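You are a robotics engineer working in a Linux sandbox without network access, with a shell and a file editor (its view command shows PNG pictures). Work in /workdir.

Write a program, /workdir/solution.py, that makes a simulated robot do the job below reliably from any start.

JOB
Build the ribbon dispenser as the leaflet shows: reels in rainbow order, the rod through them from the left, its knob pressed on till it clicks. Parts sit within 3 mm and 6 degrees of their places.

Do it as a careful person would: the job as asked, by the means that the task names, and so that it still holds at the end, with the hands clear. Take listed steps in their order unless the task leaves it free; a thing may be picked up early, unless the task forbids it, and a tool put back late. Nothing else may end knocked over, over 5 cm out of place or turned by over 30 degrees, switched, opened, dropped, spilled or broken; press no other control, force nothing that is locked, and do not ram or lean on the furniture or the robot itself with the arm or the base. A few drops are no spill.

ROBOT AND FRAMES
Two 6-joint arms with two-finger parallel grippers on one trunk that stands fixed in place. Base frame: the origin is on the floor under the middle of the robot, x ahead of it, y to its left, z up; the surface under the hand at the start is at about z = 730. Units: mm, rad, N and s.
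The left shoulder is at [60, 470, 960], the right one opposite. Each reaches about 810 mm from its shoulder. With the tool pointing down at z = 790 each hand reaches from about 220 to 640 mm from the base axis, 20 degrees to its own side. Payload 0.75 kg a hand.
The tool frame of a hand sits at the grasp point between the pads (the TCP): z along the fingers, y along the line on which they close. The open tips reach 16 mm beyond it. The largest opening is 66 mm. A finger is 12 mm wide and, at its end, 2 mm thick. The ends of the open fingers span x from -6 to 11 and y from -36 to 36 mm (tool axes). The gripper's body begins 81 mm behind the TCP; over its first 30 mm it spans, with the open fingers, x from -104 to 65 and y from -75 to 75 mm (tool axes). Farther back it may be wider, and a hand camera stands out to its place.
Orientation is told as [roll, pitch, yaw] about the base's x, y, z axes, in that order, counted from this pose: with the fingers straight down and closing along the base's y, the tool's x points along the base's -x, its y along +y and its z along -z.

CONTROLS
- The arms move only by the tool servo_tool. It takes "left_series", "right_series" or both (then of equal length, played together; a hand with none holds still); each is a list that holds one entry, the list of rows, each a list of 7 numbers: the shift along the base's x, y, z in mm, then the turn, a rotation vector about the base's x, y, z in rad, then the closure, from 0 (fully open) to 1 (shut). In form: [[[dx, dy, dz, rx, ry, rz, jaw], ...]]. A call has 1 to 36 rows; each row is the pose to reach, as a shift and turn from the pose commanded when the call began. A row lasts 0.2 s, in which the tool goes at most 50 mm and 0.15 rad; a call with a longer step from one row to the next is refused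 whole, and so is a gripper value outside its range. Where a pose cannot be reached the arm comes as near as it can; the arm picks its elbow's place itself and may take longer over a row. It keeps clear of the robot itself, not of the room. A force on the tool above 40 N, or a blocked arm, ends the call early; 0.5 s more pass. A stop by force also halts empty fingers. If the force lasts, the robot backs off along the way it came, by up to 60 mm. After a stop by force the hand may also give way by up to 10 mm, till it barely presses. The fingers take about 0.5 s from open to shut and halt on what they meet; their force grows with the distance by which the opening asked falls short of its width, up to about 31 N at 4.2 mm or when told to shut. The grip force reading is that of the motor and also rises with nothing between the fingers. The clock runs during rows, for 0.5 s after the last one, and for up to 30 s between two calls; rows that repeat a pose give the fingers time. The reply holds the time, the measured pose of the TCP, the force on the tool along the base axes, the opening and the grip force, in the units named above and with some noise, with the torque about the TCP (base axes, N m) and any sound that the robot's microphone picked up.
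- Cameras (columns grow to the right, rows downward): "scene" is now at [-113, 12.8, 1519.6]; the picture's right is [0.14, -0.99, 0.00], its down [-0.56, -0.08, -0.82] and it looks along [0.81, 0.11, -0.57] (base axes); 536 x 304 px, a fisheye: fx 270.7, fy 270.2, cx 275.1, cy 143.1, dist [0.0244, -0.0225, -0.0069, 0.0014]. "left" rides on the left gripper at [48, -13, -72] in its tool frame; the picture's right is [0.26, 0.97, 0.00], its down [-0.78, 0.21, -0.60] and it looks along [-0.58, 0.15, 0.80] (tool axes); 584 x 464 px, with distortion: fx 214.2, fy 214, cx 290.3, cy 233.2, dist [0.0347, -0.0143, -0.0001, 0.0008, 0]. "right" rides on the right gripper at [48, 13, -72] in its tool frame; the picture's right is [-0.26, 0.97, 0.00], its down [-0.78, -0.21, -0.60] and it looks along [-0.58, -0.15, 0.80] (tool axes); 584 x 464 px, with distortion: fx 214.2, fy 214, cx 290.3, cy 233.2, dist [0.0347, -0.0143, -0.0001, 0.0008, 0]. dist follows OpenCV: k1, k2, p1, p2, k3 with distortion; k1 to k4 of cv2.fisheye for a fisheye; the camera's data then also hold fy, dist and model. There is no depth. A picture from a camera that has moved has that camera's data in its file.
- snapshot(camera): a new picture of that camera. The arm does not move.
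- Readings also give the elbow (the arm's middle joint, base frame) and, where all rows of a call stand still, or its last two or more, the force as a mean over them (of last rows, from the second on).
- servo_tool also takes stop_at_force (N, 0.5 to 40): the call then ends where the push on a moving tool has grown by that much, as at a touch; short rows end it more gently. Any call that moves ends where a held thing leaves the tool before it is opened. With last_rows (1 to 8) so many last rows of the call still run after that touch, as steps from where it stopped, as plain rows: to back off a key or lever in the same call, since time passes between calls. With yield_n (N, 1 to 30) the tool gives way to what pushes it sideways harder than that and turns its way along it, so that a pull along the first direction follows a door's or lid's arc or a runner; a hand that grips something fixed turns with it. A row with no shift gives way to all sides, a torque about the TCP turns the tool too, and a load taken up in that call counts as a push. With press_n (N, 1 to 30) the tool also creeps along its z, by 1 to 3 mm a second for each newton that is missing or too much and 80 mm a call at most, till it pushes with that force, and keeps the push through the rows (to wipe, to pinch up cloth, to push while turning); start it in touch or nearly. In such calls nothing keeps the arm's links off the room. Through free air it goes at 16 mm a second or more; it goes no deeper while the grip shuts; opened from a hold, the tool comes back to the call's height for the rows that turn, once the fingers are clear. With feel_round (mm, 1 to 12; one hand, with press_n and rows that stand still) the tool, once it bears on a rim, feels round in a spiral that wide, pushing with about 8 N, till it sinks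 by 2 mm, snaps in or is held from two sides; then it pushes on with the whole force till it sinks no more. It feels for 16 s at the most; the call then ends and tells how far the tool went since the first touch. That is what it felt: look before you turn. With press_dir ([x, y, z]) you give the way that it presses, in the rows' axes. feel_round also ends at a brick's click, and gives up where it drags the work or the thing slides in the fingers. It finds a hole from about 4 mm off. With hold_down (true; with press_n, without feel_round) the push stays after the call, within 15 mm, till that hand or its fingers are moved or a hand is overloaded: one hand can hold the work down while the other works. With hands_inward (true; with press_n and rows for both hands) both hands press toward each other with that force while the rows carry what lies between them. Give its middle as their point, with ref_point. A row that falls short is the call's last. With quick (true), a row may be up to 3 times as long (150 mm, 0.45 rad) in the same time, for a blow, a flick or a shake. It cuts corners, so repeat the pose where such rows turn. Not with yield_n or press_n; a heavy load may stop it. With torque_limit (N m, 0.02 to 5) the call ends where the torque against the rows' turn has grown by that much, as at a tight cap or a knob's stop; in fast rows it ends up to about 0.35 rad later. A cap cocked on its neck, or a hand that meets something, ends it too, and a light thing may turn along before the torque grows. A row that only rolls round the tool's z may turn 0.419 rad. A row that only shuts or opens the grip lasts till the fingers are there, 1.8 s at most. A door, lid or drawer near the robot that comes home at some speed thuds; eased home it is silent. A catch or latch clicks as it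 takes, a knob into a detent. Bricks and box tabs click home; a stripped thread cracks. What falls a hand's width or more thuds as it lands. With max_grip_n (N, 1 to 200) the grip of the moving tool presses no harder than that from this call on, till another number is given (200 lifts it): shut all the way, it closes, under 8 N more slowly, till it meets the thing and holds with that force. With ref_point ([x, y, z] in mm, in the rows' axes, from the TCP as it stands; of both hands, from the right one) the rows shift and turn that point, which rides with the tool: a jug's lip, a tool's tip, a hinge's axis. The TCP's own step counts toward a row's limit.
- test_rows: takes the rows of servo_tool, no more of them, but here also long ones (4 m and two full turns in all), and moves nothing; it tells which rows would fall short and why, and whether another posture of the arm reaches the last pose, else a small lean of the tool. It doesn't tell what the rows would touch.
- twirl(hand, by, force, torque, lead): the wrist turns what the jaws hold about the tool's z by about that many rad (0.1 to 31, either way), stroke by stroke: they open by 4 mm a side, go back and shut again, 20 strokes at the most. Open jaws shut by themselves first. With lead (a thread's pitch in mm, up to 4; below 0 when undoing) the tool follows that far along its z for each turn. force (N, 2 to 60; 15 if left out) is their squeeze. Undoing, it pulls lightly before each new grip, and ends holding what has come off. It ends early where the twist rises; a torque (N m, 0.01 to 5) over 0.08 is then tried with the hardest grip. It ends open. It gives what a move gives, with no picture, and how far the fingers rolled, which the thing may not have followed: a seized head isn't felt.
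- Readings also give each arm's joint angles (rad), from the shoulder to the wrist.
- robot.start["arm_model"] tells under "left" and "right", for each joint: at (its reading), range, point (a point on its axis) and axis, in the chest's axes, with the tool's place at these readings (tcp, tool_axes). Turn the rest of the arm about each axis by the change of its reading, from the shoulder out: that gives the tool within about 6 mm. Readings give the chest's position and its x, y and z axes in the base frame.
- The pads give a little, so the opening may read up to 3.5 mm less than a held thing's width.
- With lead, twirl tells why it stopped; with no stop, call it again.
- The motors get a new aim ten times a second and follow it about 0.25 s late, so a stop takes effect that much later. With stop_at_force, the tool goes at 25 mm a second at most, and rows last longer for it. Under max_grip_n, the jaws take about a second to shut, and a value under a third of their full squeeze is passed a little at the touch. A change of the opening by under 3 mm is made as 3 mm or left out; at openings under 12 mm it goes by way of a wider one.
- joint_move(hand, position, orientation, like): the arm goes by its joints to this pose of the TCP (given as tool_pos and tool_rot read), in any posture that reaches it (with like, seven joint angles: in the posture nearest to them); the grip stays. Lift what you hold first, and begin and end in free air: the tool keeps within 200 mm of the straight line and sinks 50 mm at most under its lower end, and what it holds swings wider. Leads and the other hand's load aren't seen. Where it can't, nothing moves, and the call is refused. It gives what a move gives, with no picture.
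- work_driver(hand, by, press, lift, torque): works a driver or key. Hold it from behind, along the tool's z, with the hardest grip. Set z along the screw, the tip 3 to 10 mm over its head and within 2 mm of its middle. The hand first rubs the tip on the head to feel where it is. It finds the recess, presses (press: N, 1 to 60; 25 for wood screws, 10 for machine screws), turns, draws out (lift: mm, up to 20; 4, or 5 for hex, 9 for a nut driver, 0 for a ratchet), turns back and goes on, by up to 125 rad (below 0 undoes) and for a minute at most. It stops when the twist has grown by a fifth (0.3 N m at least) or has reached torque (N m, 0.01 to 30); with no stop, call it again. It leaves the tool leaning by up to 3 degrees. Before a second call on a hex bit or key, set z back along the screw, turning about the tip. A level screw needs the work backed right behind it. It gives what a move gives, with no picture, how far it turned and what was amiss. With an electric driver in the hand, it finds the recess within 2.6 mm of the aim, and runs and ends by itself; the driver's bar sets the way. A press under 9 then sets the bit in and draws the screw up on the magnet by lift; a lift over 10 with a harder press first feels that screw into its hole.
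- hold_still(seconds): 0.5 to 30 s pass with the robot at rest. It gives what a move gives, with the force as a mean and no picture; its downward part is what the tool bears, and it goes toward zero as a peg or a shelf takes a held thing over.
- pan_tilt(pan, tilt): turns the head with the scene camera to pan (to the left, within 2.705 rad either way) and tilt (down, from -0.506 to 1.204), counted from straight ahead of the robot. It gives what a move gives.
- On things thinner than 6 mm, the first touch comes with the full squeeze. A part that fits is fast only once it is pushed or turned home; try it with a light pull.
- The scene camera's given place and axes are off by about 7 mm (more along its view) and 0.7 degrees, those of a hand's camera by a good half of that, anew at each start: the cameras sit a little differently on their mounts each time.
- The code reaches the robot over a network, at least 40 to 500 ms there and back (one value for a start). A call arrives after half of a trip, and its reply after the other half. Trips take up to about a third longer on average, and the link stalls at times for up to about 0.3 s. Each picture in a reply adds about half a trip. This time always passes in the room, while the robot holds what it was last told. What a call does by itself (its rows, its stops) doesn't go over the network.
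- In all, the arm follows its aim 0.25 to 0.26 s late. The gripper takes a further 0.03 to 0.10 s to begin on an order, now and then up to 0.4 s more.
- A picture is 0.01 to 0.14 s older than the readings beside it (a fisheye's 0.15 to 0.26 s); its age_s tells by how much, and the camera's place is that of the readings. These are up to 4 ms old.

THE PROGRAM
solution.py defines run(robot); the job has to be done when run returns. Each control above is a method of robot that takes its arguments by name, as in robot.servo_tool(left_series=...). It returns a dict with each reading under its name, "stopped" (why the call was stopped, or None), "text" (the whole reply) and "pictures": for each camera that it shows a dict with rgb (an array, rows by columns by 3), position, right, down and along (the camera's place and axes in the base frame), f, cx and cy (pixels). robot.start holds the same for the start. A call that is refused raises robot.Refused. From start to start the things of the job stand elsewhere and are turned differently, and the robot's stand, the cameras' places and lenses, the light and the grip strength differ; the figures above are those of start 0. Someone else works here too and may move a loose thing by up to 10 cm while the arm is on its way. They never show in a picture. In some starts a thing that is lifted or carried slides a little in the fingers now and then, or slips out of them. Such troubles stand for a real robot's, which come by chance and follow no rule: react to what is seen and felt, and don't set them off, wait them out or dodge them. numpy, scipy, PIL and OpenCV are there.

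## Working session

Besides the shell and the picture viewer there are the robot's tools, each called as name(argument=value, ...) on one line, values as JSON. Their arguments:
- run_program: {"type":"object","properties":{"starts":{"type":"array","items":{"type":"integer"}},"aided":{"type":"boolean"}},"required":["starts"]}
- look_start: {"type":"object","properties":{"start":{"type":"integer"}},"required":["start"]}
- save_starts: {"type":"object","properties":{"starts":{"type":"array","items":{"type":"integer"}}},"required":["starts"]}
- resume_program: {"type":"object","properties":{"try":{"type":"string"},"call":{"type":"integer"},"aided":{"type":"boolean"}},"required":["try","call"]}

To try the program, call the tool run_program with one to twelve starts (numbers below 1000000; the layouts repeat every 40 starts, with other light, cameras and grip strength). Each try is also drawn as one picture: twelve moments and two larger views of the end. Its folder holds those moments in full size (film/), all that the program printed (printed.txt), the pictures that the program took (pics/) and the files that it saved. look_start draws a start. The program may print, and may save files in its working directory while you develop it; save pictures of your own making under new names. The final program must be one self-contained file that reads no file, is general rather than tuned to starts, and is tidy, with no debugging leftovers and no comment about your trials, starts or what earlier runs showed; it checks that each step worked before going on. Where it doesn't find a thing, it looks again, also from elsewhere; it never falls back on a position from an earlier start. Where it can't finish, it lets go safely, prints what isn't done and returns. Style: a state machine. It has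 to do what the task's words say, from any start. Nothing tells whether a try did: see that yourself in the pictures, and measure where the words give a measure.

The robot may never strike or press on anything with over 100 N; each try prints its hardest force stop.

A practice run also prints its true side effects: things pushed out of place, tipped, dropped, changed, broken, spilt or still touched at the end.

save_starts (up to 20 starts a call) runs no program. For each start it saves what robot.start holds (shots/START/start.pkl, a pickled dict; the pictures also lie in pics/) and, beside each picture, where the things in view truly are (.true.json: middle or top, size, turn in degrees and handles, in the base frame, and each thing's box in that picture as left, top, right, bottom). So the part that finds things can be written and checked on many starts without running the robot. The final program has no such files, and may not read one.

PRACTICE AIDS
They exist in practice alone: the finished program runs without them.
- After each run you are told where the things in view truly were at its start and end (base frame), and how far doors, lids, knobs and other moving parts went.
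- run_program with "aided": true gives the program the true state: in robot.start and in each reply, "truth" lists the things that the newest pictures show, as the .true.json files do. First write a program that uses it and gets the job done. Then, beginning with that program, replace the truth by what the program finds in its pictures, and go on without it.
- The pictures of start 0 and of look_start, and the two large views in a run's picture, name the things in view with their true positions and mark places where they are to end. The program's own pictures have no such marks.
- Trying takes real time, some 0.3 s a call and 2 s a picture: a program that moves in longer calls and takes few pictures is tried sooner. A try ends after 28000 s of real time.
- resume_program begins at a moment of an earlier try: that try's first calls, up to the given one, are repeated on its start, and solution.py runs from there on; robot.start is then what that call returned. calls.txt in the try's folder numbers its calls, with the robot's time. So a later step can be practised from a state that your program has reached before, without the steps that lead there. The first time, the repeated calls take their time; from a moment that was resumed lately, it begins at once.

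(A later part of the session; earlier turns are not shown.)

```bash
cd /workdir; sed -n 420,500p src/h_job.py; cat src/g_bench.py
```

```text
        bench.watch_grip(view)
        for cheek in bench.cheeks:
            bench.refit(cheek, [view], (0.3, 0.3, 0.1), (0.3, 0.2, 0.2))
        first, second = sorted((carry(cheek.pose, PEG_TIP * Z) for cheek in bench.cheeks),
                               key=lambda peg: -peg @ arm.tool()[:3, 0])
        way = unit((second - first) * [1, 1, 0])
        axes = turn(np.cross(end[:3, 1] * np.sign(end[:3, 1] @ way), way)) @ end[:3, :3]
        beside = offsets_round(1.0, Z)[self.task.setbacks % 10]

        def over(share, height):
            """The tilted rail with its lower hole so high over the first peg, and shifted by a share toward the second."""
            middle = first + CHEEK_Y * way + share * (second - first - 2 * CHEEK_Y * way) * [1, 1, 0] + beside
            return pose(middle + (7 + height) * Z, turn(2 / CHEEK_Y * np.cross(way, Z)) @ axes)

        aim = Aim(arm, -Z, CHEEK_Y * Y, -CHEEK_Y * Y)
        for _ in range(5):
            if aim.go(over(0.3, 10), over(0.3, 4))[1] < 0.7:
                break
        aim.go(over(0.3, -1), over(0.7, -3), over(0.7, -8))
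        arm.press(end[:3, 3], (arm.holding(pose(np.r_[over(0.5, 0)[:2, 3], end[2, 3]], axes)), -3 * Z, 5))
        shift, angle = misfit(bench.rail, bench.watch_grip(bench.look(arm, free=False)), end)
        say('rail', shift, angle)
        if shift > 2.5 or angle > 2:
            raise Interrupted("the rail has not gone onto both pegs")
        return self.release

    # ------------------------------------------------------------ trouble, and the end

    def recover(self):
        """Backs the empty hands out, and goes on according to whether the part is still held."""
        bench = self.bench
        for arm in bench.working:
            if arm.held is not None and not arm.grips():
                arm.held.pose, arm.held.grip, arm.held = arm.load(), None, None
        bench.unload()
        for arm in bench.working:
            if arm.held is None and bench.room(arm, arm.angles) < 20:
                if arm.opening > 0 or arm is self.arm:
                    arm.set_opening(max(arm.opening, min(arm.width + 14, FULL_OPENING)))
                arm.move(arm.tool() @ pose(-40 * Z), pace=8, free=False)
        if self.part.grip is not None:
            return self.withdraw
        return self.choose if self.task.done or self.task.setbacks > MOST_SETBACKS else self.find

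    def withdraw(self):
        """Draws the held part back the way it went in."""
        bench, arm, part = self.bench, self.arm, self.part
        if bench.on_axis(part, arm.load()):
            if part is bench.knob:
                return self.tug_knob
            aim = Aim(arm, Y, -SHAFT_LENGTH * Y)
            for depth in np.linspace(self.depth(), -16, int(self.depth() / 20) + 3)[1:]:
                aim.go(self.threaded(depth))
        else:
            arm.move(arm.holding(self.clear), pace=6, free=False)
        return self.review_grip

    def finish(self):
        """Lets go of what is still held and puts the hands away."""
        for arm in list(self.bench.working):
            if arm.held is not None:
                arm.held.grip, arm.held = None, None
                arm.set_opening(min(arm.width + 14, FULL_OPENING))
                arm.move(arm.tool() @ pose(-40 * Z), pace=8, free=False)
            self.bench.park(arm)
        return self.report

    def report(self):
        missing = [task.part.name for task in self.tasks if not task.done] if self.tasks else ["the whole dispenser"]
        print("not done: " + ", ".join(missing) if missing else "the dispenser is built")


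def run(robot):
    Job(robot).run()


# ---------------------------------------------------------------- the workbench as it is believed to be

BOARD_SLIDE = spread((8, 8, 0), (0, 0, 1))


class Bench:
    """The kit and the arms: keeps the belief of where things are, and moves the hands among them."""

    def __init__(self, robot):
        self.robot = robot
        self.left, self.right = self.arms = [Arm(robot, "left"), Arm(robot, "right")]
        self.base, self.base_doubt = pose(), spread((0.5, 0.5, 0.1), (0.05, 0.05, 0.3))
        self.cheeks = [Part("cheek", CHEEK_KIND, CHEEK, "maple", pose((x, y, 0))) for x, y in CHEEK_STANDS]
        stands = [pose((x, y, 27.3)) for x, y in REEL_STANDS]
        self.reels = [Part("reel", REEL_KIND, REELS[colour], colour, stand, stands) for colour, stand in zip(RAINBOW, stands)]
        self.rod = Part("rod", ROD_KIND, ROD, "maple", pose(ROD_STAND), [pose(ROD_STAND)])
        self.knob = Part("knob", KNOB_KIND, KNOB, "white", pose(KNOB_STAND), [pose(KNOB_STAND)])
        self.rail = Part("tie rail", RAIL_KIND, RAIL, "walnut", None)
        self.parts = self.cheeks + self.reels + [self.rod, self.knob, self.rail]
        self.working = set(self.arms)

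    def resting(self, *without):
        """Everything that is not in a hand, the board and the base first."""
        loose = [(p.shape, p.pose) for p in self.parts if p.pose is not None and p.grip is None and p not in without]
        return [(BOARD, pose()), (BASE, self.base)] + loose

    def on_axis(self, part, frame):
        """Whether a pose has the rod at or in the bores, or the knob at or on the rod."""
        x, y, z = carry(inverse(self.base) @ frame, -SHAFT_LENGTH * Y * (part is self.rod))
        return part in (self.rod, self.knob) and np.hypot(x, z - ROD_HEIGHT) < 8 and abs(y) < ROD_END + 14

    def obstacles(self, *without):
        return self.resting(*without) + [(SURROUNDINGS, pose())]

    def in_view(self, arm, tool, *without):
        """What a hand's camera has before it."""
        bodies = self.resting(*without) + finger_bodies(tool, arm.width)
        for holder in self.arms:
            frame = tool if holder is arm else holder.tool()
            if holder is not arm and holder in self.working:
                bodies += finger_bodies(frame, holder.width)
            if holder.held is not None and holder.held not in without:
                bodies.append((holder.held.shape, frame @ holder.held.grip))
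        return bodies

    # ------------------------------------------------------------ looking

    def look(self, arm, free=True):
        """A picture from a hand, located by what it shows or else by the readings.

        One that is located and taken out of touch with things also calibrates the arm."""
        view, camera, doubt = arm.snapshot()
        bodies = self.in_view(arm, camera @ inverse(arm.lens()))
        doubt = doubt if free else doubt + spread(0.7, 0.3)
        settled = image_doubt(view, camera, doubt) < 6
        view.located = settled and track(view, bodies, camera, doubt)
        if not view.located:
            view.located = locate(view, bodies, camera, doubt + settled * BOARD_SLIDE)
            if view.located and settled:
                for each in self.arms:
                    each.doubt[:6, :6] += BOARD_SLIDE
        if not view.located:
            view.pose = camera
        elif free:
            arm.calibrate(view)
        balance(view, bodies)
        view.arm, view.tool = arm, view.pose @ inverse(arm.lens())
        return view

    def sight(self, view, part, carrier=np.eye(4)):
        return view, self.in_view(view.arm, view.tool, part), carrier

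    def refine_base(self, views):
        sights = [(view, [body for body in self.in_view(view.arm, view.tool) if body[0] is not BASE], pose())
                  for view in views]
        doubt = self.base_doubt + spread((0.15, 0.15, 0.02), (0.01, 0.01, 0.08))
        frame, doubt, _, share = fit_body(BASE, sights, self.base, doubt, (3, 2))
        if share > GOOD_SHARE:
            self.base, self.base_doubt = frame, 4 * doubt

    def coloured(self, part, frame, view):
        """The share of a part's visible faces that have its colours, were it at the given pose."""
        seen, colours = face_colours(view, part.shape, frame, self.sight(view, part)[1])
        return resembles(view, seen, colours).sum() / (len(seen) + 5)

    def refit(self, part, views, shift=(2, 2, 0.5), angle=(1.5, 1.5, 3)):
        """Fits a resting part near its believed pose; tells whether it is there."""
        doubt = part.doubt(part.pose, shift, angle)
        sights = [self.sight(view, part) for view in views]
        frame, _, _, share = fit_body(part.shape, sights, part.pose, doubt, (9, 5, 3, 2))
        there = share > GOOD_SHARE and max(self.coloured(part, frame, view) for view in views) > GOOD_COLOUR / 2
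        if there:
            part.pose = frame
        return there

    def spot(self, part, view, likely=()):
        """Searches for a part near likely poses and all over a view; tells whether it was found."""
        sight, best = self.sight(view, part), 0
        lying = sightings(view, sight[1], part.shape, part.colour, part.kind.rests)[:6]
        guesses = [(frame, (5, 5, 1), (2, 2, 8)) for filled, frame in lying if filled > 0.4]
        for frame, shift, angle in guesses + [(frame, 4, 5) for frame in likely]:
            frame, _, score, share = fit_body(part.shape, [sight], frame, part.doubt(frame, shift, angle), (12, 8, 5, 3, 2))
            if score > best and share > GOOD_SHARE and self.coloured(part, frame, view) > GOOD_COLOUR:
                part.pose, best = frame, score
        return best > 0

    def sort_reels(self, views):
        """Names the reels by the colours seen on them and puts them in rainbow order."""
        hues = []
        for reel in self.reels:
            seen = np.vstack([tint(face_colours(view, reel.shape, reel.pose, self.sight(view, reel)[1])[0]) - view.neutral
                              for view in views])
            hues.append(unit(seen[np.linalg.norm(seen, axis=1) > 0.25].sum(0)))
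        wanted = unit(tint(np.array([COLOURS[colour] for colour in RAINBOW], float)))
        self.reels = [self.reels[i] for i in linear_sum_assignment(-wanted @ np.transpose(hues))[1]]
        for reel, colour in zip(self.reels, RAINBOW):
            reel.name, reel.colour, reel.shape = colour + " reel", colour, REELS[colour]

    def note_grip(self, part, grasp, view):
        """Measures how a part sits in the fingers that have just shut on it."""
        doubt = part.doubt(part.pose, (1.5, 1.5, 0.5), (2, 2, 2))
        frame, doubt, _, _ = fit_body(part.shape, [self.sight(view, part)], part.pose, doubt, (6, 3, 2))
        axes = both(view.tool[:3, :3])
        part.grasp, part.grip, view.arm.held = grasp, inverse(view.tool) @ frame, part
        part.grip_doubt = 2 * axes.T @ doubt @ axes + part.doubt(part.grip, 0.3, 0.4)

    def watch_grip(self, view):
        """Updates how the held part sits in the fingers, allowing that it has slid; gives its pose."""
        part = view.arm.held
        sights = [self.sight(view, part, view.tool)]
        steady = part.grip_doubt + part.doubt(part.grip, 0.15, 0.2)
        slid = part.grip_doubt + part.doubt(part.grip, (4, 0.5, 4), (1.5, 7, 1.5))
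        first = fit_body(part.shape, sights, part.grip, steady, (3, 2))
        second = fit_body(part.shape, sights, part.grip, slid, (18, 12, 7, 4, 2))
        grip, doubt, _, share = second if second[2] > 1.12 * first[2] else first
        if share < GOOD_SHARE / 2:
            raise Interrupted(f"the {part.name} is not seen as it was held")
        part.grip, part.grip_doubt = grip, 2 * doubt
        return view.tool @ grip

    # ------------------------------------------------------------ moving

    def room(self, arm, q):
        """The free space round a hand and its load at a posture, up to 20 mm."""
        points = [finger_skin(max(arm.width, arm.opening) if arm.held is None else arm.width)[::2], BODY_SKIN]
        if arm.held is not None:
            points.append(carry(arm.held.grip, arm.held.skin))
        return clearance(carry(arm.tool(q), np.vstack(points)), self.obstacles(), 20.0)

    def travel(self, arm, goal):
        """Takes a hand from free air to a pose in free air, over whatever lies between."""
        for other in self.working - {arm}:
            if other.held is None:
                self.park(other)
        self.working.add(arm)
        arm.get_in_step()
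        here, end = arm.tool(), arm.joints(goal, nearly=True)
        for height in (0, 90, 120, 150, 180, 220):
            tops = [shifted(frame, max(height - frame[2, 3], 0) * Z) for frame in (here, goal)]
            rise = arm.line(tops[:1], 30) if height > here[2, 3] else []
            fall = arm.line([goal], 30, tops[1]) if height > goal[2, 3] else []
            swing = arm.swing(rise[-1] if rise else arm.angles, arm.joints(tops[1], nearly=True))
            needed = min(18, self.room(arm, arm.angles) + 0.1 * height, self.room(arm, end) + 0.1 * height) - 0.5
            if all(self.room(arm, q) > needed for q in swing):
                break
        arm.follow(rise + swing + fall)

    def park(self, arm):
        """Puts an empty hand away at its own side."""
        self.working.discard(arm)
        arm.get_in_step()
        here = arm.tool()
        rise = arm.line([shifted(here, max(170 - here[2, 3], 1) * Z)], 30)
        home = arm.linkage.backward(pose((270, -arm.side * 60, 30), FINGERS_DOWN))[0]
        arm.follow(rise + arm.swing(rise[-1], home))

    def unload(self):
        """Takes the push off what the hands touch, both together."""
        drive({arm: arm.pressing(arm.tool()[:3, 3], [(arm.tool(), np.zeros(3), 4)]) for arm in self.working})

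    def viewpoint(self, arm, target, distance, heading=0.0, tilt=0.5):
        """The tool pose whose camera looks at a point, tilted from the vertical toward a heading."""
        axes = turn(heading * Z) @ turn((0.63 - tilt) * Y) @ FINGERS_DOWN
        sight = axes @ arm.mount[:3, 2]
        return pose(np.asarray(target) - distance * sight - axes @ arm.mount[:3, 3], axes)

    def lookouts(self, near):
        """Arms and tool poses from which to search the table, beginning round a point."""
        spots = [np.array([x, y, 0.0]) for x in (-110, 60) for y in range(-330, 400, 140)]
        spots.sort(key=lambda spot: np.linalg.norm(spot - near))
        close = [(near * [1, 1, 0], heading, 0.45) for heading in (0, 1.2, -1.2)]
        for spot, heading, tilt in close + [(spot, 0, 0.55) for spot in spots] + [(spot, 1.4, 0.3) for spot in spots]:
            options = [(arm, self.viewpoint(arm, spot, 215, -arm.side * heading, tilt + more))
                       for more in (0, 0.25, 0.5) for arm in self.arms]
            costs = [posture_cost(arm, tool) + 0.15 * rank for rank, (arm, tool) in enumerate(options)]
            if min(costs) < np.inf:
                yield options[np.argmin(costs)]

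    def over_the_base(self):
        """An arm and a tool pose from which to see each end of the dispenser."""
        for side in SIGNS:
            options = [(arm, self.viewpoint(arm, (0, side * 45, 55), 170, 0, tilt))
                       for tilt in (0.5, 0.7, 0.9) for arm in self.arms]
            yield min(options, key=lambda option: posture_cost(*option) + 0.5 * (option[0] not in self.working))

    def lowered(self, part, frame):
        """The part as it is turned, brought down onto a free spot of the mat."""
        spot = [place for place in self.free_places(part) + [frame] if not any(place is stand for stand in part.stands)][0]
        frame = pose(spot[:3, 3], frame[:3, :3])
        return shifted(frame, -carry(frame, part.shape.corners)[:, 2].min() * Z)

    def free_places(self, part):
        """Poses in which a part can be set down clear of everything else."""
        others = self.resting(part)[1:]
        places = [pose((x, y, 0)) @ part.kind.rests[0] for y in sorted(range(-180, 200, 45), key=abs) for x in (-105, -150, 100)]
        places = [place for place in places if clearance(carry(place, part.skin), [(FIXTURES, pose())] + others, 20) == 20]
        return [place for place in part.stands if clearance(carry(place, part.skin), others, 5) == 5] + places

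    def reach(self, arm, goal, tolerance=1.0, pace=10.0, tries=3):
        """Moves in a straight line to a tool pose in free air, and corrects what is left."""
        for _ in range(tries):
            arm.move(goal, pace=pace)
            if np.linalg.norm(difference(goal, arm.tool())[:3]) < tolerance:
                break
```

```bash
cd /workdir; cat src/e_arm.py
```

```text
# ---------------------------------------------------------------- the arms

UPPER_ARM, ELBOW_OFFSET = np.hypot(300, 59.55), np.arctan2(59.55, 300)
FOREARM, HAND_LENGTH, WRIST_REACH = 300.0, 199.8, 597.0
JOINT_RANGE = np.array([[-3.0, -1.7, 0.3, -2.95, 0.15, -2.95], [3.0, 1.2, 3.0, 2.95, 2.1, 2.95]])
FINGERS_DOWN = np.diag([-1.0, 1.0, -1.0])
FULL_OPENING = 66.0
JOINT_STIFFNESS = np.array([80.0, 220, 220, 120, 150, 100])


class Interrupted(Exception):
    """A step went another way than planned."""


def about_y(angle):
    c, s = np.cos(angle), np.sin(angle)
    return np.array([[c, 0, s], [0, 1, 0], [-s, 0, c]])


def about_z(angle):
    c, s = np.cos(angle), np.sin(angle)
    return np.array([[c, -s, 0], [s, c, 0], [0, 0, 1]])


def eased(count):
    """Shares of a way that starts and ends slowly."""
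    return (1 - np.cos(np.pi * np.arange(1, count + 1) / count)) / 2


def kalman(state, covariance, rows, gaps, noise):
    gain = covariance @ rows.T @ np.linalg.inv(rows @ covariance @ rows.T + noise)
    return state + gain @ gaps, covariance - gain @ rows @ covariance


class Linkage:
    """The nominal kinematics of one arm, from its shoulder, with the elbow up."""

    def __init__(self, sense):
        self.sense = sense

    def forward(self, q):
        """The tool's pose, and the torque of gravity on each joint in N m."""
        swivel = about_z(self.sense * q[0])
        elbow = swivel @ about_y(q[1] + ELBOW_OFFSET) @ Z * UPPER_ARM
        forearm = swivel @ about_y(q[1] + q[2])
        wrist = elbow + forearm[:, 2] * FOREARM
        rolled = forearm @ about_z(self.sense * q[3])
        axes = rolled @ about_y(q[4]) @ about_z(self.sense * q[5])
        hand, lever = 85 * axes[:, 2], skew(-Z).T * 9.81e-3
        loads = (0, swivel[:, 1] @ lever @ (1.1 * elbow + 1.9 * wrist + hand),
                 swivel[:, 1] @ lever @ (1.9 * (wrist - elbow) + hand),
                 self.sense * forearm[:, 2] @ lever @ hand, rolled[:, 1] @ lever @ hand, 0)
        return pose(wrist + axes[:, 2] * HAND_LENGTH, axes), np.array(loads)

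    def backward(self, tool, reach=WRIST_REACH):
        """Joint angles for a tool pose, and by how much it lies beyond the reach."""
        wrist = tool[:3, 3] - tool[:3, 2] * HAND_LENGTH
        length = np.linalg.norm(wrist)
        span = np.clip(length, 120, reach)
        inner = np.arccos((UPPER_ARM ** 2 + span ** 2 - FOREARM ** 2) / (2 * UPPER_ARM * span))
        bend = np.arccos((span ** 2 - UPPER_ARM ** 2 - FOREARM ** 2) / (2 * UPPER_ARM * FOREARM))
        heading, lean = np.arctan2(wrist[1], wrist[0]), np.arccos(wrist[2] / length) - inner
        m = (about_z(heading) @ about_y(lean + bend)).T @ tool[:3, :3]
        q = np.array([self.sense * heading, lean - ELBOW_OFFSET, bend + ELBOW_OFFSET,
                      self.sense * np.arctan2(m[1, 2], m[0, 2]), np.arccos(np.clip(m[2, 2], -1, 1)),
                      self.sense * np.arctan2(m[2, 1], -m[2, 0])])
        return q, abs(length - span)


class Friction:
    """Learns how far each joint rests from its command, by its load and the way it last moved."""

    def __init__(self):
        self.weights = 1e-3 * np.array([[0, 0, 2.5, 0], [0, -1.5, 3, 1.1], [0, -1.3, 2, 0.8]] + [[0, 0, 3.5, 0]] * 3)
        sigmas = [[1.5, 0, 1.5, 0], [4, 1.0, 3, 0.4], [4, 1.2, 2, 0.4]] + [[2, 6, 1.5, 1]] * 3
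        self.doubts = [np.diag(1e-6 * np.square(sigma)) for sigma in sigmas]
        self.scatter = 1e-6 * np.square([2.0, 3.0, 4.5, 2.0, 4.0, 2.0])

    @staticmethod
    def features(loads, ways):
        return np.c_[np.ones(6), loads, ways, ways * np.abs(loads)]

    def lead(self, loads, ways):
        return (self.weights * self.features(loads, ways)).sum(1)

    def learn(self, loads, ways, leads):
        for j in np.flatnonzero(ways):
            row = self.features(loads, ways)[j]
            gap = np.clip(leads[j] - row @ self.weights[j], -0.015, 0.015)
            drifted = self.doubts[j] + np.diag([2e-7, 0, 5e-8, 0])
            self.weights[j], self.doubts[j] = kalman(self.weights[j], drifted, row[None], np.array([gap]), self.scatter[j])


class Arm:
    """One arm with its hand and camera.

    Its errors (shoulder pose, joint offsets, sag, camera mount) are estimated from located pictures,
    so that tool poses can be read and asked for in the board frame."""

    def __init__(self, robot, name):
        self.robot, self.name = robot, name
        self.side = 1 if name == "left" else -1
        self.linkage, self.friction = Linkage(-self.side), Friction()
        start = robot.start
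        chest = pose(start["chest position"], nearest_rotation(np.transpose(start["chest axes"])))
        self.shoulder = chest @ pose(start["arm_model"][name]["point"][1])
        self.mount = inverse(self.read_pose(start)) @ View(start["pictures"][name]).given
        self.opening = FULL_OPENING
        self.held, self.force = None, np.zeros(3)
        self.read(start)
        self.command, self.in_step = self.angles, False
        self.place_board(pose())

    def place_board(self, board):
        """Starts the estimate afresh from a rough pose of the board in the robot's frame."""
        self.root = inverse(board) @ self.shoulder
        self.errors = np.zeros(24)
        self.doubt = np.diag(np.square(np.r_[20, 20, 12, 0.006, 0.006, 0.03, [0.012] * 3, [0.05] * 3,
                                             0, 0.001, 0.0015, 0.008, 0.008, 0, [2.6] * 3, [0.005] * 3]))

    def read_pose(self, reply):
        axes = Rotation.from_euler("xyz", reply[self.name + "_tool_rot"]).as_matrix() @ FINGERS_DOWN
        return pose(reply[self.name + "_tool_pos"], axes)

    def read(self, reply):
        self.angles = np.delete(reply[self.name + "_joint angles"], 2)
        self.width = reply[self.name + "_gripper_width"]

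    def tool(self, q=None, errors=None):
        """The true tool pose at the given joint readings."""
        q, errors = self.angles if q is None else q, self.errors if errors is None else errors
        true = q + errors[6:12] + errors[12:18] * self.linkage.forward(q)[1]
        return nudged(self.root, errors[:6]) @ self.linkage.forward(true)[0]

    def lens(self, errors=None):
        """The camera's pose on the tool."""
        return nudged(self.mount, (self.errors if errors is None else errors)[18:])

    def joints(self, tool, nearly=False):
        """Joint readings for a true tool pose: None where it is out of reach, unless nearly will do."""
        true, beyond = self.linkage.backward(inverse(nudged(self.root, self.errors[:6])) @ tool)
        if beyond > 0 and not nearly:
            return None
        q = true - self.errors[6:12] - self.errors[12:18] * self.linkage.forward(true)[1]
        within = np.clip(q, *JOINT_RANGE)
        return within if nearly or (within == q).all() else None

    def expected_camera(self, q, errors):
        """The camera's pose, how it changes with the errors, and the noise that the readings give it."""
        camera = self.tool(q, errors) @ self.lens(errors)
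        rows = np.array([difference(self.tool(q, errors + step) @ self.lens(errors + step), camera) / 1e-4
                         for step in 1e-4 * np.eye(len(errors))]).T
        return camera, rows, rows[:, 6:12] @ rows[:, 6:12].T * 0.0007 ** 2 + spread(0.15, 0.04)

    def snapshot(self):
        """A new picture, with the camera pose expected for it and the covariance of that."""
        view = View(self.robot.snapshot(camera=self.name)["pictures"][self.name])
        read = inverse(self.shoulder) @ view.given @ inverse(self.mount)
        view.angles = self.linkage.backward(read, UPPER_ARM + FOREARM - 0.1)[0]
        if np.abs(view.angles - self.angles).max() > 0.03:
            view.angles = self.angles
        self.doubt[6:12, 6:12] += np.eye(6) * 0.0003 ** 2
        camera, rows, noise = self.expected_camera(view.angles, self.errors)
        return view, camera, rows @ self.doubt @ rows.T + noise

    def calibrate(self, view):
        """Improves the estimate of the arm's errors with a located view."""
        errors = self.errors
        for _ in range(3):
            camera, rows, noise = self.expected_camera(view.angles, errors)
            gaps = difference(view.pose, camera) + rows @ (errors - self.errors)
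            errors, doubt = kalman(self.errors, self.doubt, rows, gaps, noise + 6 * view.covariance)
        self.errors, self.doubt = errors, doubt

    def line(self, goals, pace, start=None):
        """Joint path along straight lines through tool poses, at the given mm a row."""
        path, frame = [], self.tool() if start is None else start
        for goal in goals:
            change = difference(goal, frame)
            length = max(np.linalg.norm(change[:3]), 300 * np.linalg.norm(change[3:]))
            shares = eased(int(np.ceil(1.4 * length / pace + 1e-6)))
            path += [self.joints(nudged(frame, share * change), nearly=True) for share in shares]
            frame = goal
        return path

    def swing(self, first, last):
        """Joint path straight through joint space."""
        length = np.abs((last - first) * [14, 14, 10, 7, 7, 7]).sum()
        return [first + share * (last - first) for share in eased(int(length) + 2)]

    def commands(self, path):
        """Joint commands that make the readings follow a path in spite of friction and gravity."""
        anchor, ways, result = self.angles, np.zeros(6), []
        for q in path:
            moves = np.abs(q - anchor) > 0.0015
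            ways = np.where(moves, np.sign(q - anchor), ways)
            anchor = np.where(moves | (ways * (q - anchor) > 0), q, anchor)
            result.append(anchor + self.friction.lead(self.linkage.forward(anchor)[1], ways))
        self.ways, self.force = ways, np.zeros(3)
        return result

    def commanded_pose(self, command):
        return self.shoulder @ self.linkage.forward(command)[0]

    def rows(self, commands):
        origin = self.commanded_pose(self.command)
        closure = 1 - self.opening / FULL_OPENING
        return [[*difference(self.commanded_pose(q), origin).tolist(), float(closure)] for q in commands]

    def lose_step(self):
        """The controller changed the command itself; it is guessed until the next absolute move."""
        self.command = self.angles + self.friction.lead(self.linkage.forward(self.angles)[1], np.zeros(6))
        self.in_step = False

    def get_in_step(self):
        """In free air: an absolute move on the spot, after which the command is known again."""
        if not self.in_step:
            self.lose_step()
            goal = self.commanded_pose(self.command)
            angles = Rotation.from_matrix(goal[:3, :3] @ FINGERS_DOWN).as_euler("xyz")
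            self.read(self.robot.joint_move(hand=self.name, position=goal[:3, 3].tolist(), orientation=angles.tolist(),
                                            like=np.insert(self.angles, 2, 0).tolist()))
            self.in_step = True

    def follow(self, path, free=True):
        """Moves along a joint path. In free air the outcome also teaches the friction model."""
        before = path[max(len(path) - 5, 0)] if len(path) > 5 else self.angles
        drive({self: self.commands(path)})
        if free and self.in_step:
            moved = self.ways * (self.angles - before) > 0.003
            self.friction.learn(self.linkage.forward(self.angles)[1], self.ways * moved, self.command - self.angles)

    def move(self, *goals, pace=12.0, free=True):
        self.follow(self.line(goals, pace), free)

    def torques(self, point, force):
        """The joint torques in N m that make the hand push with a force at a point."""
        local = carry(inverse(self.tool()), point)
        speeds = [(carry(self.tool(self.angles + step), local) - point) / 1e-4 for step in 1e-4 * np.eye(6)]
        return 1e-3 * np.array(speeds) @ force

    def pressing(self, point, stages):
        """Joint commands for work in touch at a point. Each stage is a tool pose, a force and a number of rows."""
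        frame, last, force, result = self.tool(), self.angles, self.force, []
        for goal, push, count in stages:
            torques = np.linspace(self.torques(point, force), self.torques(point, push), count + 1)[1:]
            for share, torque in zip(np.arange(1, count + 1) / count, torques):
                q = self.joints(between(frame, goal, share), nearly=True)
                ways = np.clip((q - last) / 0.0006 + np.clip(torque / 0.3, -1, 1), -1, 1)
                result.append(q + self.friction.lead(self.linkage.forward(q)[1], ways) + torque / JOINT_STIFFNESS)
                last = q
            frame, force = goal, push
        self.force = force
        return result

    def press(self, point, *stages):
        drive({self: self.pressing(point, stages)})

    def grips(self, grasp=None):
        """Whether the opening is that of a part in the fingers."""
        return -5 < self.width - (grasp or self.held.grasp).width < 3.5

    def load(self):
        """The held part's pose by the readings."""
        return self.tool() @ self.held.grip

    def holding(self, frame):
        """The tool pose that puts the held part at a pose."""
        return frame @ inverse(self.held.grip)

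    def set_opening(self, opening):
        self.opening = opening
        drive({self: [self.command]})


class Aim:
    """Leads a held part along a way into a narrow place, trimming out the sideways error that persists."""

    def __init__(self, arm, way, *tips):
        self.arm, self.way, self.tips = arm, way, tips
        self.trim = np.zeros(6)

    def go(self, *frames):
        """Moves the part through poses; gives how far it falls short of the last, and how far a tip is beside it."""
        arm, across = self.arm, np.eye(3) - np.outer(self.way, self.way)
        arm.move(*(arm.holding(nudged(frame, self.trim)) for frame in frames), pace=5, free=False)
        error = difference(frames[-1], arm.load())
        short = error[:3] @ self.way
        if short < 3:
            limit = np.repeat([2.5, 0.02], 3)
            self.trim = np.clip(self.trim + 0.6 * both(across) @ error, -limit, limit)
        return short, np.linalg.norm((carry(frames[-1], self.tips) - carry(arm.load(), self.tips)) @ across, axis=1).max()

    def enter(self, mouths, depth, least):
        """Tries poses at an opening's mouth in turn, till a push to a depth takes the part in by the least depth."""
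        for mouth in mouths:
            for _ in range(4):
                short, beside = self.go(shifted(mouth, -9 * self.way), shifted(mouth, -3.5 * self.way))
                if beside < 0.8:
                    break
            more = np.clip(short, 0, 4)
            if depth + more - self.go(shifted(mouth, (depth + more) * self.way))[0] > least:
                return
        raise Interrupted(f"the {self.arm.held.name} does not go in")


def drive(commands, **options):
    """Plays each arm's joint commands together, in rows and calls of the size that the controller takes.

    Returns the text of the replies, which tells of sounds."""
    arms, sounds = list(commands), ""
    steps = [np.array([arm.command for arm in arms])]
    for goal in map(np.array, zip(*commands.values())):
        last = steps[-1]
        changes = [difference(arm.commanded_pose(b), arm.commanded_pose(a)) for arm, a, b in zip(arms, last, goal)]
        size = max(max(np.linalg.norm(c[:3]) / 42, np.linalg.norm(c[3:]) / 0.125) for c in changes)
        steps += list(np.linspace(last, goal, int(size) + 2)[1:])
    steps.append(steps[-1])
    for first in range(1, len(steps), 36):
        part = np.array(steps[first:first + 36])
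        series = {arm.name + "_series": [arm.rows(part[:, i])] for i, arm in enumerate(arms)}
        reply = arms[0].robot.servo_tool(**series, **options)
        halted = reply["stopped"] or "out of reach" in reply["text"]
        for i, arm in enumerate(arms):
            arm.read(reply)
            arm.command = part[-1, i]
            if halted:
                arm.lose_step()
        if halted:
            raise Interrupted(reply["stopped"] or "a pose was out of reach")
        for arm in arms:
            if arm.held is not None and not arm.grips():
                raise Interrupted(f"the {arm.held.name} has slipped out")
        sounds += reply["text"]
    return sounds
```

```bash
cd /workdir; cat src/a_geometry.py src/b_model.py src/f_parts.py
```

```text
"""Builds the ribbon dispenser with two arms.

All planning is done in the board frame: its origin lies on the mat under the middle of the
dispenser's base, x points away from the robot, y to the left along the rod, z up (mm, rad).
Each hand's camera is located by fitting a model of the kit to its picture; that corrects the
arm's readings and shows how a part sits in the fingers. A state machine runs the leaflet's steps.
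"""
import copy
import itertools

import cv2
import numpy as np
from scipy.ndimage import gaussian_filter1d
from scipy.optimize import linear_sum_assignment
from scipy.spatial import ConvexHull
from scipy.spatial.transform import Rotation

X, Y, Z = np.eye(3)


# ---------------------------------------------------------------- geometry

def unit(v):
    v = np.asarray(v, float)
    return v / (np.linalg.norm(v, axis=-1, keepdims=True) + 1e-12)


def turn(vector):
    """Rotation matrix of a rotation vector."""
    return cv2.Rodrigues(np.asarray(vector, float))[0]


def turn_vector(matrix):
    return Rotation.from_matrix(matrix).as_rotvec()


def nearest_rotation(matrix):
    u, _, vt = np.linalg.svd(matrix)
    return u @ vt


def pose(position=(0, 0, 0), rotation=None):
    result = np.eye(4)
    result[:3, 3] = position
    if rotation is not None:
        result[:3, :3] = rotation
    return result


def inverse(frame):
    return pose(-frame[:3, :3].T @ frame[:3, 3], frame[:3, :3].T)


def carry(frame, points):
    return np.asarray(points, float) @ frame[:3, :3].T + frame[:3, 3]


def shifted(frame, shift):
    return pose(frame[:3, 3] + shift, frame[:3, :3])


def nudged(frame, change):
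    """The frame moved by a shift and a turn about its own origin, both in the outer axes."""
    return pose(frame[:3, 3] + change[:3], turn(change[3:]) @ frame[:3, :3])


def difference(goal, frame):
    """The change that nudges a frame onto the goal."""
    return np.r_[goal[:3, 3] - frame[:3, 3], turn_vector(goal[:3, :3] @ frame[:3, :3].T)]


def between(first, last, share):
    return nudged(first, share * difference(last, first))


def turned_about(frame, point, vector):
    return pose(point, turn(vector)) @ pose(-np.asarray(point, float)) @ frame


def skew(v):
    return np.array([[0, -v[2], v[1]], [v[2], 0, -v[0]], [-v[1], v[0], 0]])


def both(rotation):
    """The 6 x 6 matrix that turns a shift and a turn together."""
    return np.kron(np.eye(2), rotation)


def spread(shift, angle, rotation=np.eye(3)):
    """Covariance of a pose from deviations in mm and degrees along the given axes."""
    sigma = np.r_[np.broadcast_to(shift, 3), np.radians(np.broadcast_to(angle, 3))]
    return both(rotation) @ np.diag(sigma ** 2) @ both(rotation).T


def degrees_between(a, b):
    return np.degrees(np.arccos(np.clip(np.dot(unit(a), unit(b)), -1, 1)))


# ---------------------------------------------------------------- the kit, as convex pieces

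COLOURS = {
    "mat": (112, 112, 116), "walnut": (135, 92, 72), "maple": (215, 178, 125), "brass": (185, 140, 55),
    "label": (235, 210, 160), "white": (225, 218, 210), "hollow": (45, 32, 26), "bore": (120, 114, 108),
    "red": (200, 45, 50), "orange": (230, 120, 40), "yellow": (225, 190, 55), "green": (65, 150, 70),
    "blue": (55, 105, 190), "purple": (130, 65, 165), "black": (25, 24, 24),
}
RAINBOW = ("red", "orange", "yellow", "green", "blue", "purple")
TABLE_HEIGHT = 730.0
MAT = (-190, 130, -340, 380)
GRID_PITCH = 20
BASE_TOP = 16.0
CHEEK_Y = 76.5
TAB_DEPTH = 12.0
CHEEK_TOP = 74.0
PEG_TIP = 83.0
BORE_HEIGHT = 39.4
ROD_HEIGHT = BASE_TOP - TAB_DEPTH + BORE_HEIGHT
SHAFT_LENGTH, HEAD_LENGTH, KNOB_DEPTH = 176.0, 18.0, 9.8
ROD_END = (SHAFT_LENGTH - KNOB_DEPTH) / 2
REEL_REST = 43.5
POCKET_PITCH = 22.5


class Piece:
    """A convex solid of one colour: its bounding planes and sample points along its edges."""

    def __init__(self, points, colour, step=2.0, traced=True):
        self.colour = colour
        hull = ConvexHull(np.asarray(points, float))
        corners, faces = hull.points, hull.equations
        self.corners = corners[hull.vertices]
        self.planes = faces[np.unique(np.round(faces, 4) + 0.0, axis=0, return_index=True)[1]]
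        self.middle = (corners.min(0) + corners.max(0)) / 2
        self.radius = np.linalg.norm(corners - self.middle, axis=1).max()
        samples = [np.empty((0, 12))]
        for i, k in np.ndindex(hull.neighbors.shape if traced else (0, 0)):
            j = hull.neighbors[i, k]
            if j < i or faces[i, :3] @ faces[j, :3] > 0.9999:
                continue
            a, b = corners[np.delete(hull.simplices[i], k)]
            length = np.linalg.norm(b - a)
            if length > 0.5:
                count = max(1, round(length / step))
                spots = a + (np.arange(count)[:, None] + 0.5) / count * (b - a)
                rest = np.r_[(b - a) / length, faces[i, :3], faces[j, :3]]
                samples.append(np.c_[spots, np.tile(rest, (count, 1))])
        self.edges = np.vstack(samples)


def block(x, y, z, colour, **options):
    return Piece(list(itertools.product(x, y, z)), colour, **options)


def prism(outline, axis, ends, colour, **options):
    return Piece([np.insert(np.array(p, float), axis, e) for p in outline for e in ends], colour, **options)


def lathe(profile, axis, colour, centre=(0, 0), sides=24):
    """A solid of revolution from (place along the axis, radius) pairs."""
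    angles = np.arange(sides) * 2 * np.pi / sides
    ring = np.c_[np.cos(angles), np.sin(angles)] * (1 + 3.3 / sides ** 2)
    return Piece([np.insert(centre + r * p, axis, e) for e, r in profile for p in ring], colour)


def arc(u, v, radius, quarter):
    angles = (quarter + np.linspace(0, 1, 5)) * np.pi / 2
    return list(np.c_[u + radius * np.cos(angles), v + radius * np.sin(angles)])


def rounded(half_u, half_v, radius):
    u, v = half_u - radius, half_v - radius
    return arc(u, v, radius, 0) + arc(-u, v, radius, 1) + arc(-u, -v, radius, 2) + arc(u, -v, radius, 3)


def disc(half_length, radius, axis, colour, centre=(0, 0), sides=20):
    return lathe([(-half_length, radius), (half_length, radius)], axis, colour, centre, sides)


class Shape:
    """A rigid set of pieces."""

    def __init__(self, pieces):
        self.pieces = pieces
        self.edges = np.vstack([p.edges for p in pieces])
        self.middles = np.array([p.middle for p in pieces])
        self.radii = np.array([p.radius for p in pieces])
        self.corners = np.vstack([p.corners for p in pieces])
        self.lows = np.array([p.corners.min(0) for p in pieces])
        self.highs = np.array([p.corners.max(0) for p in pieces])
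        self.colours = np.array([COLOURS[p.colour] for p in pieces], float)


REEL_STANDS = [(x, y) for x in (-25, 75) for y in (-180, -240, -300)]
CHEEK_STANDS = [(75, 230), (75, 310)]
ROD_STAND = (-96, 346, 17)
KNOB_STAND = (-130, -230.6, 11)
SIGNS = (-1, 1)


def board_shape():
    pieces = [block(MAT[:2], MAT[2:], (-6, 0), "mat", step=5)]
    for a, b in itertools.product(SIGNS, SIGNS):
        pieces.append(block((a * 24.5, a * 50.5), (b * 95.5, b * 103.5), (0, 7.8), "maple"))
        pieces.append(block((a * 42.5, a * 50.5), (b * 77.5, b * 95.5), (0, 7.8), "maple"))
        for x, y in CHEEK_STANDS:
            pieces.append(block((x + a * 14, x + a * 24), (y + b * 5.6, y + b * 11.6), (0, 10), "maple"))
    for a in SIGNS:
        for y in (200, 300):
            x = ROD_STAND[0]
            pieces.append(block((x + a * 6, x + a * 12.3), (y - 5, y + 5), (0, 17), "maple"))
        x, y = KNOB_STAND[0], KNOB_STAND[1] - 9.5
        pieces.append(block((x + a * 8.5, x + a * 12.5), (y - 12, y + 12), (0, 2.8), "maple"))
        for x, y in REEL_STANDS:
            wedge = [(x + a * u, z) for u, z in ((9, 0), (25.5, 0), (25.5, 13), (21.5, 13))]
            pieces.append(prism(wedge, 1, (y - 13, y + 13), "maple"))
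            pieces.append(block((x - 11, x + 11), (y + a * 10.2, y + a * 13), (0, 12), "maple"))
    return Shape(pieces)


def base_shape():
    pieces = [prism(rounded(42, 95, 7), 2, (0, BASE_TOP), "walnut"),
              block((-39, -30), (-30, 30), (BASE_TOP, 16.7), "label")]
    for a in SIGNS:
        pieces.append(block((-18.4, 18.4), (a * 71.1, a * 81.9), (15.9, BASE_TOP + 0.02), "hollow"))
        wedge = [(a * x, z) for x, z in ((12, 16), (25.4, 16), (25.4, 29), (21.3, 29), (12, 18))]
        pieces.append(prism(wedge, 1, (-69, 69), "walnut"))
    for y in (np.arange(7) - 3) * POCKET_PITCH:
        fin = [(y - 1.5, 16), (y + 1.5, 16), (y - 1.5, 30), (y + 1.5, 30), (y - 0.3, 32), (y + 0.3, 32)]
        pieces.append(prism(fin, 0, (-17, 17), "walnut", traced=False))
    return Shape(pieces)


def cheek_shape():
    """Origin in the middle of the tab's end."""
    top = CHEEK_TOP - 6
    outline = [(-27, TAB_DEPTH), (27, TAB_DEPTH)] + arc(21, top, 6, 0) + arc(-21, top, 6, 1)
    return Shape([prism(outline, 1, (-5, 5), "maple"),
                  block((-18, 18), (-5, 5), (0, TAB_DEPTH), "maple"),
                  lathe([(CHEEK_TOP, 3), (PEG_TIP - 1.2, 3), (PEG_TIP, 2)], 2, "brass", sides=16),
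                  disc(5.02, 5.6, 1, "hollow", (0, BORE_HEIGHT), 16)])


def reel_shape(colour):
    flanges = [lathe([(a * 7.5, 25), (a * 9, 25)], 1, "white", sides=48) for a in SIGNS]
    return Shape(flanges + [disc(7.5, 23.8, 1, colour, sides=36), disc(9.02, 22, 1, colour, sides=36),
                            disc(9.04, 13, 1, "white"), disc(9.06, 8.3, 1, "bore")])


def rod_shape():
    """Origin under the head; the shaft runs along -y."""
    shaft = [(0, 5), (1.5 - SHAFT_LENGTH, 5), (-SHAFT_LENGTH, 3.8)]
    return Shape([lathe(shaft, 1, "maple"), lathe([(0, 8), (2.5, 11), (13, 11), (HEAD_LENGTH, 7)], 1, "walnut")])


def knob_shape():
    """Origin in the mouth of its hole, which faces +y."""
    return Shape([lathe([(0, 8), (-3, 11), (-14, 11), (-19, 7)], 1, "white"),
                  lathe([(0.02, 5.2), (-1, 5.2)], 1, "bore", sides=16)])


def rail_shape():
    holes = [disc(5.02, 3.4, 2, "hollow", (0, a * CHEEK_Y), 16) for a in SIGNS]
    return Shape([prism(rounded(11, 88, 5), 2, (-5, 5), "walnut")] + holes)


def finger_shape(side):
    """One finger in the tool's axes, with its tip's inner face at y = 0."""
    sections = [(16.3, -2.2, 7.8, 0, 2.5), (-38, -21.5, 20, 5, 18), (-52, -25.5, 22, 6, 25), (-60, -22, 20, 6.5, 25)]
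    blade = [(x, side * y, z) for z, *r in sections for x in r[:2] for y in r[2:]]
    return Shape([Piece(blade, "black", traced=False),
                  block((-20, 18), (side * 6.5, side * 25), (-82, -60), "black", traced=False)])


BOARD, BASE, CHEEK, ROD, KNOB, RAIL = (board_shape(), base_shape(), cheek_shape(), rod_shape(),
                                       knob_shape(), rail_shape())
FIXTURES = Shape(BOARD.pieces[1:])
REELS = {colour: reel_shape(colour) for colour in RAINBOW}
FINGERS = {side: finger_shape(side) for side in SIGNS}


# ---------------------------------------------------------------- parts and how to hold them

TIP, PAD_MIDDLE = 16.0, 2.6
HALF_TURNS = [pose(rotation=turn(np.pi * axis)) for axis in (X, Y, Z)]
SPINS = [pose(rotation=turn(angle * Y)) for angle in np.radians(np.arange(0, 360, 7.5))]
ON_FACE, ON_SIDE = turn(np.pi / 2 * X), turn(np.pi / 2 * Y)


class Grasp:
    """A tool pose on a part: the fingertips reach a given depth beyond a point, leaning about the closing line."""

    def __init__(self, point, closing, lean, depth, width, cost):
        along = turn(np.radians(lean) * closing) @ -Z
        self.pose = pose(point, np.c_[np.cross(closing, along), closing, along]) @ pose((-PAD_MIDDLE, 0, depth - TIP))
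        self.width, self.cost = width, cost
        self.opening = min(width + 16, 62 if width < 52 else FULL_OPENING) if width else 0


class Kind:
    """What is known of a kind of part: its grasps, the turns that leave it alike, and the ways it can lie.

    The first of these is the one in which it is set down on the mat."""

    def __init__(self, grasps, symmetries, rests):
        self.grasps, self.symmetries, self.rests = grasps, symmetries, rests
        self.round = len(symmetries) >= len(SPINS)


LEANS = range(-60, 61, 10)
FACE_GRASPS = [Grasp((0, 0, 46), Y, lean, 14, 10, 0) for lean in LEANS]
CHEEK_KIND = Kind(
    FACE_GRASPS + [Grasp((0, 0, 48), X, lean, depth, 54, 3 - depth / 10) for lean in LEANS for depth in (0, 3, 10)],
    [pose(), HALF_TURNS[2]],
    [pose(), pose((0, 0, 5), ON_FACE), pose((0, 0, 27), ON_SIDE)])
REEL_KIND = Kind(
    [Grasp((0, 0, 0), X, lean, depth, 50, 1 - depth / 10) for lean in LEANS for depth in (4, 7, 10)],
    SPINS + [spin @ HALF_TURNS[2] for spin in SPINS],
    [pose((0, 0, 9), ON_FACE), pose((0, 0, 25))])
ROD_KIND = Kind(
    [Grasp((0, 9, 0), sign * X, sign * lean, depth, 22, 1 - depth / 8)
     for sign in SIGNS for lean in range(-60, 1, 10) for depth in (3, 5, 8)],
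    SPINS, [pose((0, 0, 10.9), turn(0.035 * X))])
BACKING_POSES = [Grasp(HEAD_LENGTH * Y + 5.2 * turn(np.radians(lean) * X) @ Y, sign * X, sign * lean, 0, 0, 0)
                 for sign in SIGNS for lean in (-40, -50)]
KNOB_KIND = Kind(
    [Grasp((0, -9, 0), sign * X, sign * lean, depth, 22, 1 - depth / 8)
     for sign in SIGNS for lean in range(-60, 91, 10) for depth in (3, 5, 8)],
    SPINS, [pose((0, 0, 11)), pose((0, 0, 0), ON_FACE.T), pose((0, 0, 19), ON_FACE)])
RAIL_KIND = Kind(
    [Grasp((0, offset, 0), X, lean, depth, 22, (offset / 45) ** 2 + (lean / 50) ** 2 - depth / 5)
     for offset in (-54, -36, -18, 0, 18, 36, 54) for lean in range(-50, 51, 10) for depth in (-1, 1, 3.4)],
    [pose()] + HALF_TURNS, [pose((0, 0, 5)), pose((0, 0, 11), ON_SIDE)])


class Part:
    """A loose part: where it is believed to be, in the board frame, or in the tool's while it is held."""

    def __init__(self, name, kind, shape, colour, frame, stands=()):
        self.name, self.kind, self.shape, self.colour = name, kind, shape, colour
        self.pose, self.stands = frame, stands
        self.grasp = self.grip = self.grip_doubt = None
        self.skin = np.vstack([shape.corners[::3], shape.edges[::6, :3]])

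    def doubt(self, frame, shift, angle):
        """Covariance of its pose from deviations along the outer axes; a round part's spin is left alone."""
        covariance = spread(shift, angle)
        if self.kind.round:
            keep = np.eye(6)
            keep[3:, 3:] -= 0.999 * np.outer(frame[:3, 1], frame[:3, 1])
            covariance = keep @ covariance @ keep.T
        return covariance


def misfit(part, frame, place):
    """How far a part's pose is from a place, in mm and degrees, whichever way round it is."""
    if part.kind.round:
        angle = degrees_between(frame[:3, 1], place[:3, 1])
        angle = min(angle, 180 - angle) if part.kind is REEL_KIND else angle
    else:
        angle = min(np.degrees(np.linalg.norm(difference(frame @ other, place)[3:])) for other in part.kind.symmetries)
    return np.linalg.norm(frame[:3, 3] - place[:3, 3]), angle


def tube(sections, spacing):
    """Points on the skin of a tube through rectangular (z, x0, x1, y0, y1) sections."""
    points = []
    for first, last in zip(sections, sections[1:]):
        for z, x0, x1, y0, y1 in np.linspace(first, last, int(abs(first[0] - last[0]) / spacing) + 2):
            xs, ys = (np.linspace(a, b, int((b - a) / spacing) + 2) for a, b in ((x0, x1), (y0, y1)))
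            points += [(x, y, z) for x in xs for y in (y0, y1)] + [(x, y, z) for x in (x0, x1) for y in ys[1:-1]]
    return np.array(points)


FINGER_SKIN = np.vstack([tube([(TIP, -3, 8.4, 0, 2.5), (4, -6.5, 11.3, 0, 6), (-20, -15, 17.3, 2, 13)], 4),
                         tube([(-26, -18, 19, 3, 15), (-52, -26, 23, 6, 26), (-80, -24, 22, 6, 26)], 10)])
BODY_SKIN = np.vstack([tube([(-81, -12, 12, -12, 12), (-81, -40, 25, -28, 28), (-81, -60, 38, -44, 44),
                             (-81, -82, 52, -60, 60), (-81, -104, 65, -75, 75), (-115, -104, 65, -75, 75)], 17),
                       tube([(-135, -70, 60, -55, 55), (-250, -50, 50, -50, 50)], 25),
                       tube([(-66, 38, 62, -24, 24), (-80, 38, 66, -24, 24)], 12)])
SURROUNDINGS = Shape([block((-900, 900), (-1200, 1200), (-50, -6), "mat", traced=False),
                      block((-300, 300), (-900, MAT[2] - 50), (-6, 40), "mat", traced=False),
                      block((-300, 300), (MAT[3] + 80, 900), (-6, 40), "mat", traced=False),
                      block((MAT[1] + 75, 500), (-900, 900), (-6, 270), "mat", traced=False)])


def finger_skin(opening):
    half = FINGER_SKIN + Y * opening / 2
    return np.vstack([half, half * [1, -1, 1]])


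def finger_bodies(tool, opening):
    return [(FINGERS[side], tool @ pose(side * Y * opening / 2)) for side in SIGNS]


def clearance(points, bodies, limit):
    """How far the nearest of the points stays outside the bodies, up to a limit."""
    for shape, frame in bodies:
        local = carry(inverse(frame), points)
        near = ((shape.lows < local.max(0) + limit) & (shape.highs > local.min(0) - limit)).all(1)
        for i in np.flatnonzero(near):
            close = local[((local > shape.lows[i] - limit) & (local < shape.highs[i] + limit)).all(1)]
            if len(close):
                planes = shape.pieces[i].planes
                limit = min(limit, (close @ planes[:, :3].T + planes[:, 3]).max(1).min())
                if limit < 0:
                    return limit
    return limit


def posture_cost(arm, tool):
    """Low for a posture that is upright and far from the arm's limits."""
    q = arm.joints(tool) if tool[2, 2] < -0.3 else None
    if q is None:
        return np.inf
    return (1.5 * (1 + tool[2, 2]) + 2.5 * max(0, 1.4 - q[2]) ** 2 + 40 * max(0, q[1] - 1.05) ** 2
            + 8 * max(0, 0.55 - q[4]) ** 2 + 0.04 * (q[3] ** 2 + q[5] ** 2))


def crowding_cost(tool, grasp, obstacles):
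    """Low where the hand has room at a grasp, open and shut, and on its way out."""
    back = tool @ pose(-18 * Z)
    fingers = np.vstack([carry(tool, finger_skin(grasp.width)), carry(tool, finger_skin(grasp.opening)),
                         carry(back, finger_skin(grasp.opening))])
    finger_room = clearance(fingers, obstacles, 3.0)
    body_room = clearance(carry(tool, BODY_SKIN), obstacles, 18.0) if finger_room > 0.5 else 0
    return np.inf if body_room < 5 else 1.5 * (1 - finger_room / 3) ** 2 + 2 * (1 - body_room / 18) ** 2


class Station:
    """A place where a part is taken or left, with what stands round it. A part may be let go a little high."""

    def __init__(self, part, frame, obstacles, preference=None, heights=(0,)):
        self.frames = [frame @ symmetry for symmetry in part.kind.symmetries]
        self.obstacles, self.preference, self.heights = obstacles, preference, heights

    def options(self, arm, grip):
        """The reachable poses of the part for a tool pose on it, cheapest first."""
        found = []
        for frame in self.frames:
            cost = posture_cost(arm, frame @ grip)
            if cost < np.inf:
                cost += self.preference(frame @ grip) if self.preference else 0
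                found += [(cost + 0.15 * height, shifted(frame, height * Z)) for height in self.heights]
        return sorted(found, key=lambda option: option[0])

    def best(self, options, grip, grasp, bound=np.inf):
        result = (np.inf, None)
        for cost, frame in options:
            if cost >= min(result[0], bound):
                break
            cost += crowding_cost(frame @ grip, grasp, self.obstacles)
            result = min(result, (cost, frame), key=lambda option: option[0])
        return result


class Plan:
    def __init__(self, cost=np.inf, arm=None, grasp=None, start=None, end=None):
        self.cost, self.arm, self.grasp, self.start, self.end = cost, arm, grasp, start, end
        self.grip = grasp and inverse(grasp.pose)

    def upset_by(self, grip):
        """Whether the part sits so differently in the fingers that the hand may have no room at the end."""
        change = difference(inverse(grip), inverse(self.grip))
        return np.linalg.norm(change[:3]) > 3.5 or np.linalg.norm(change[3:]) > 0.1


def plan_carry(source, target, arms, grasps, bound=np.inf):
    """The best arm and grasp to take a part from one station to another."""
    candidates = []
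    for arm, grasp in itertools.product(arms, grasps):
        takes = source.options(arm, grasp.pose)
        leaves = target.options(arm, grasp.pose) if takes else []
        if leaves:
            candidates.append((grasp.cost + takes[0][0] + leaves[0][0], arm, grasp, takes, leaves))
    plan = Plan(bound)
    for least, arm, grasp, takes, leaves in sorted(candidates, key=lambda candidate: candidate[0]):
        if least >= plan.cost:
            break
        take, start = source.best(takes, grasp.pose, grasp, plan.cost - grasp.cost - leaves[0][0])
        if start is None:
            continue
        leave, end = target.best(leaves, grasp.pose, grasp, plan.cost - grasp.cost - take)
        if grasp.cost + take + leave < plan.cost:
            plan = Plan(grasp.cost + take + leave, arm, grasp, start, end)
    return plan
```

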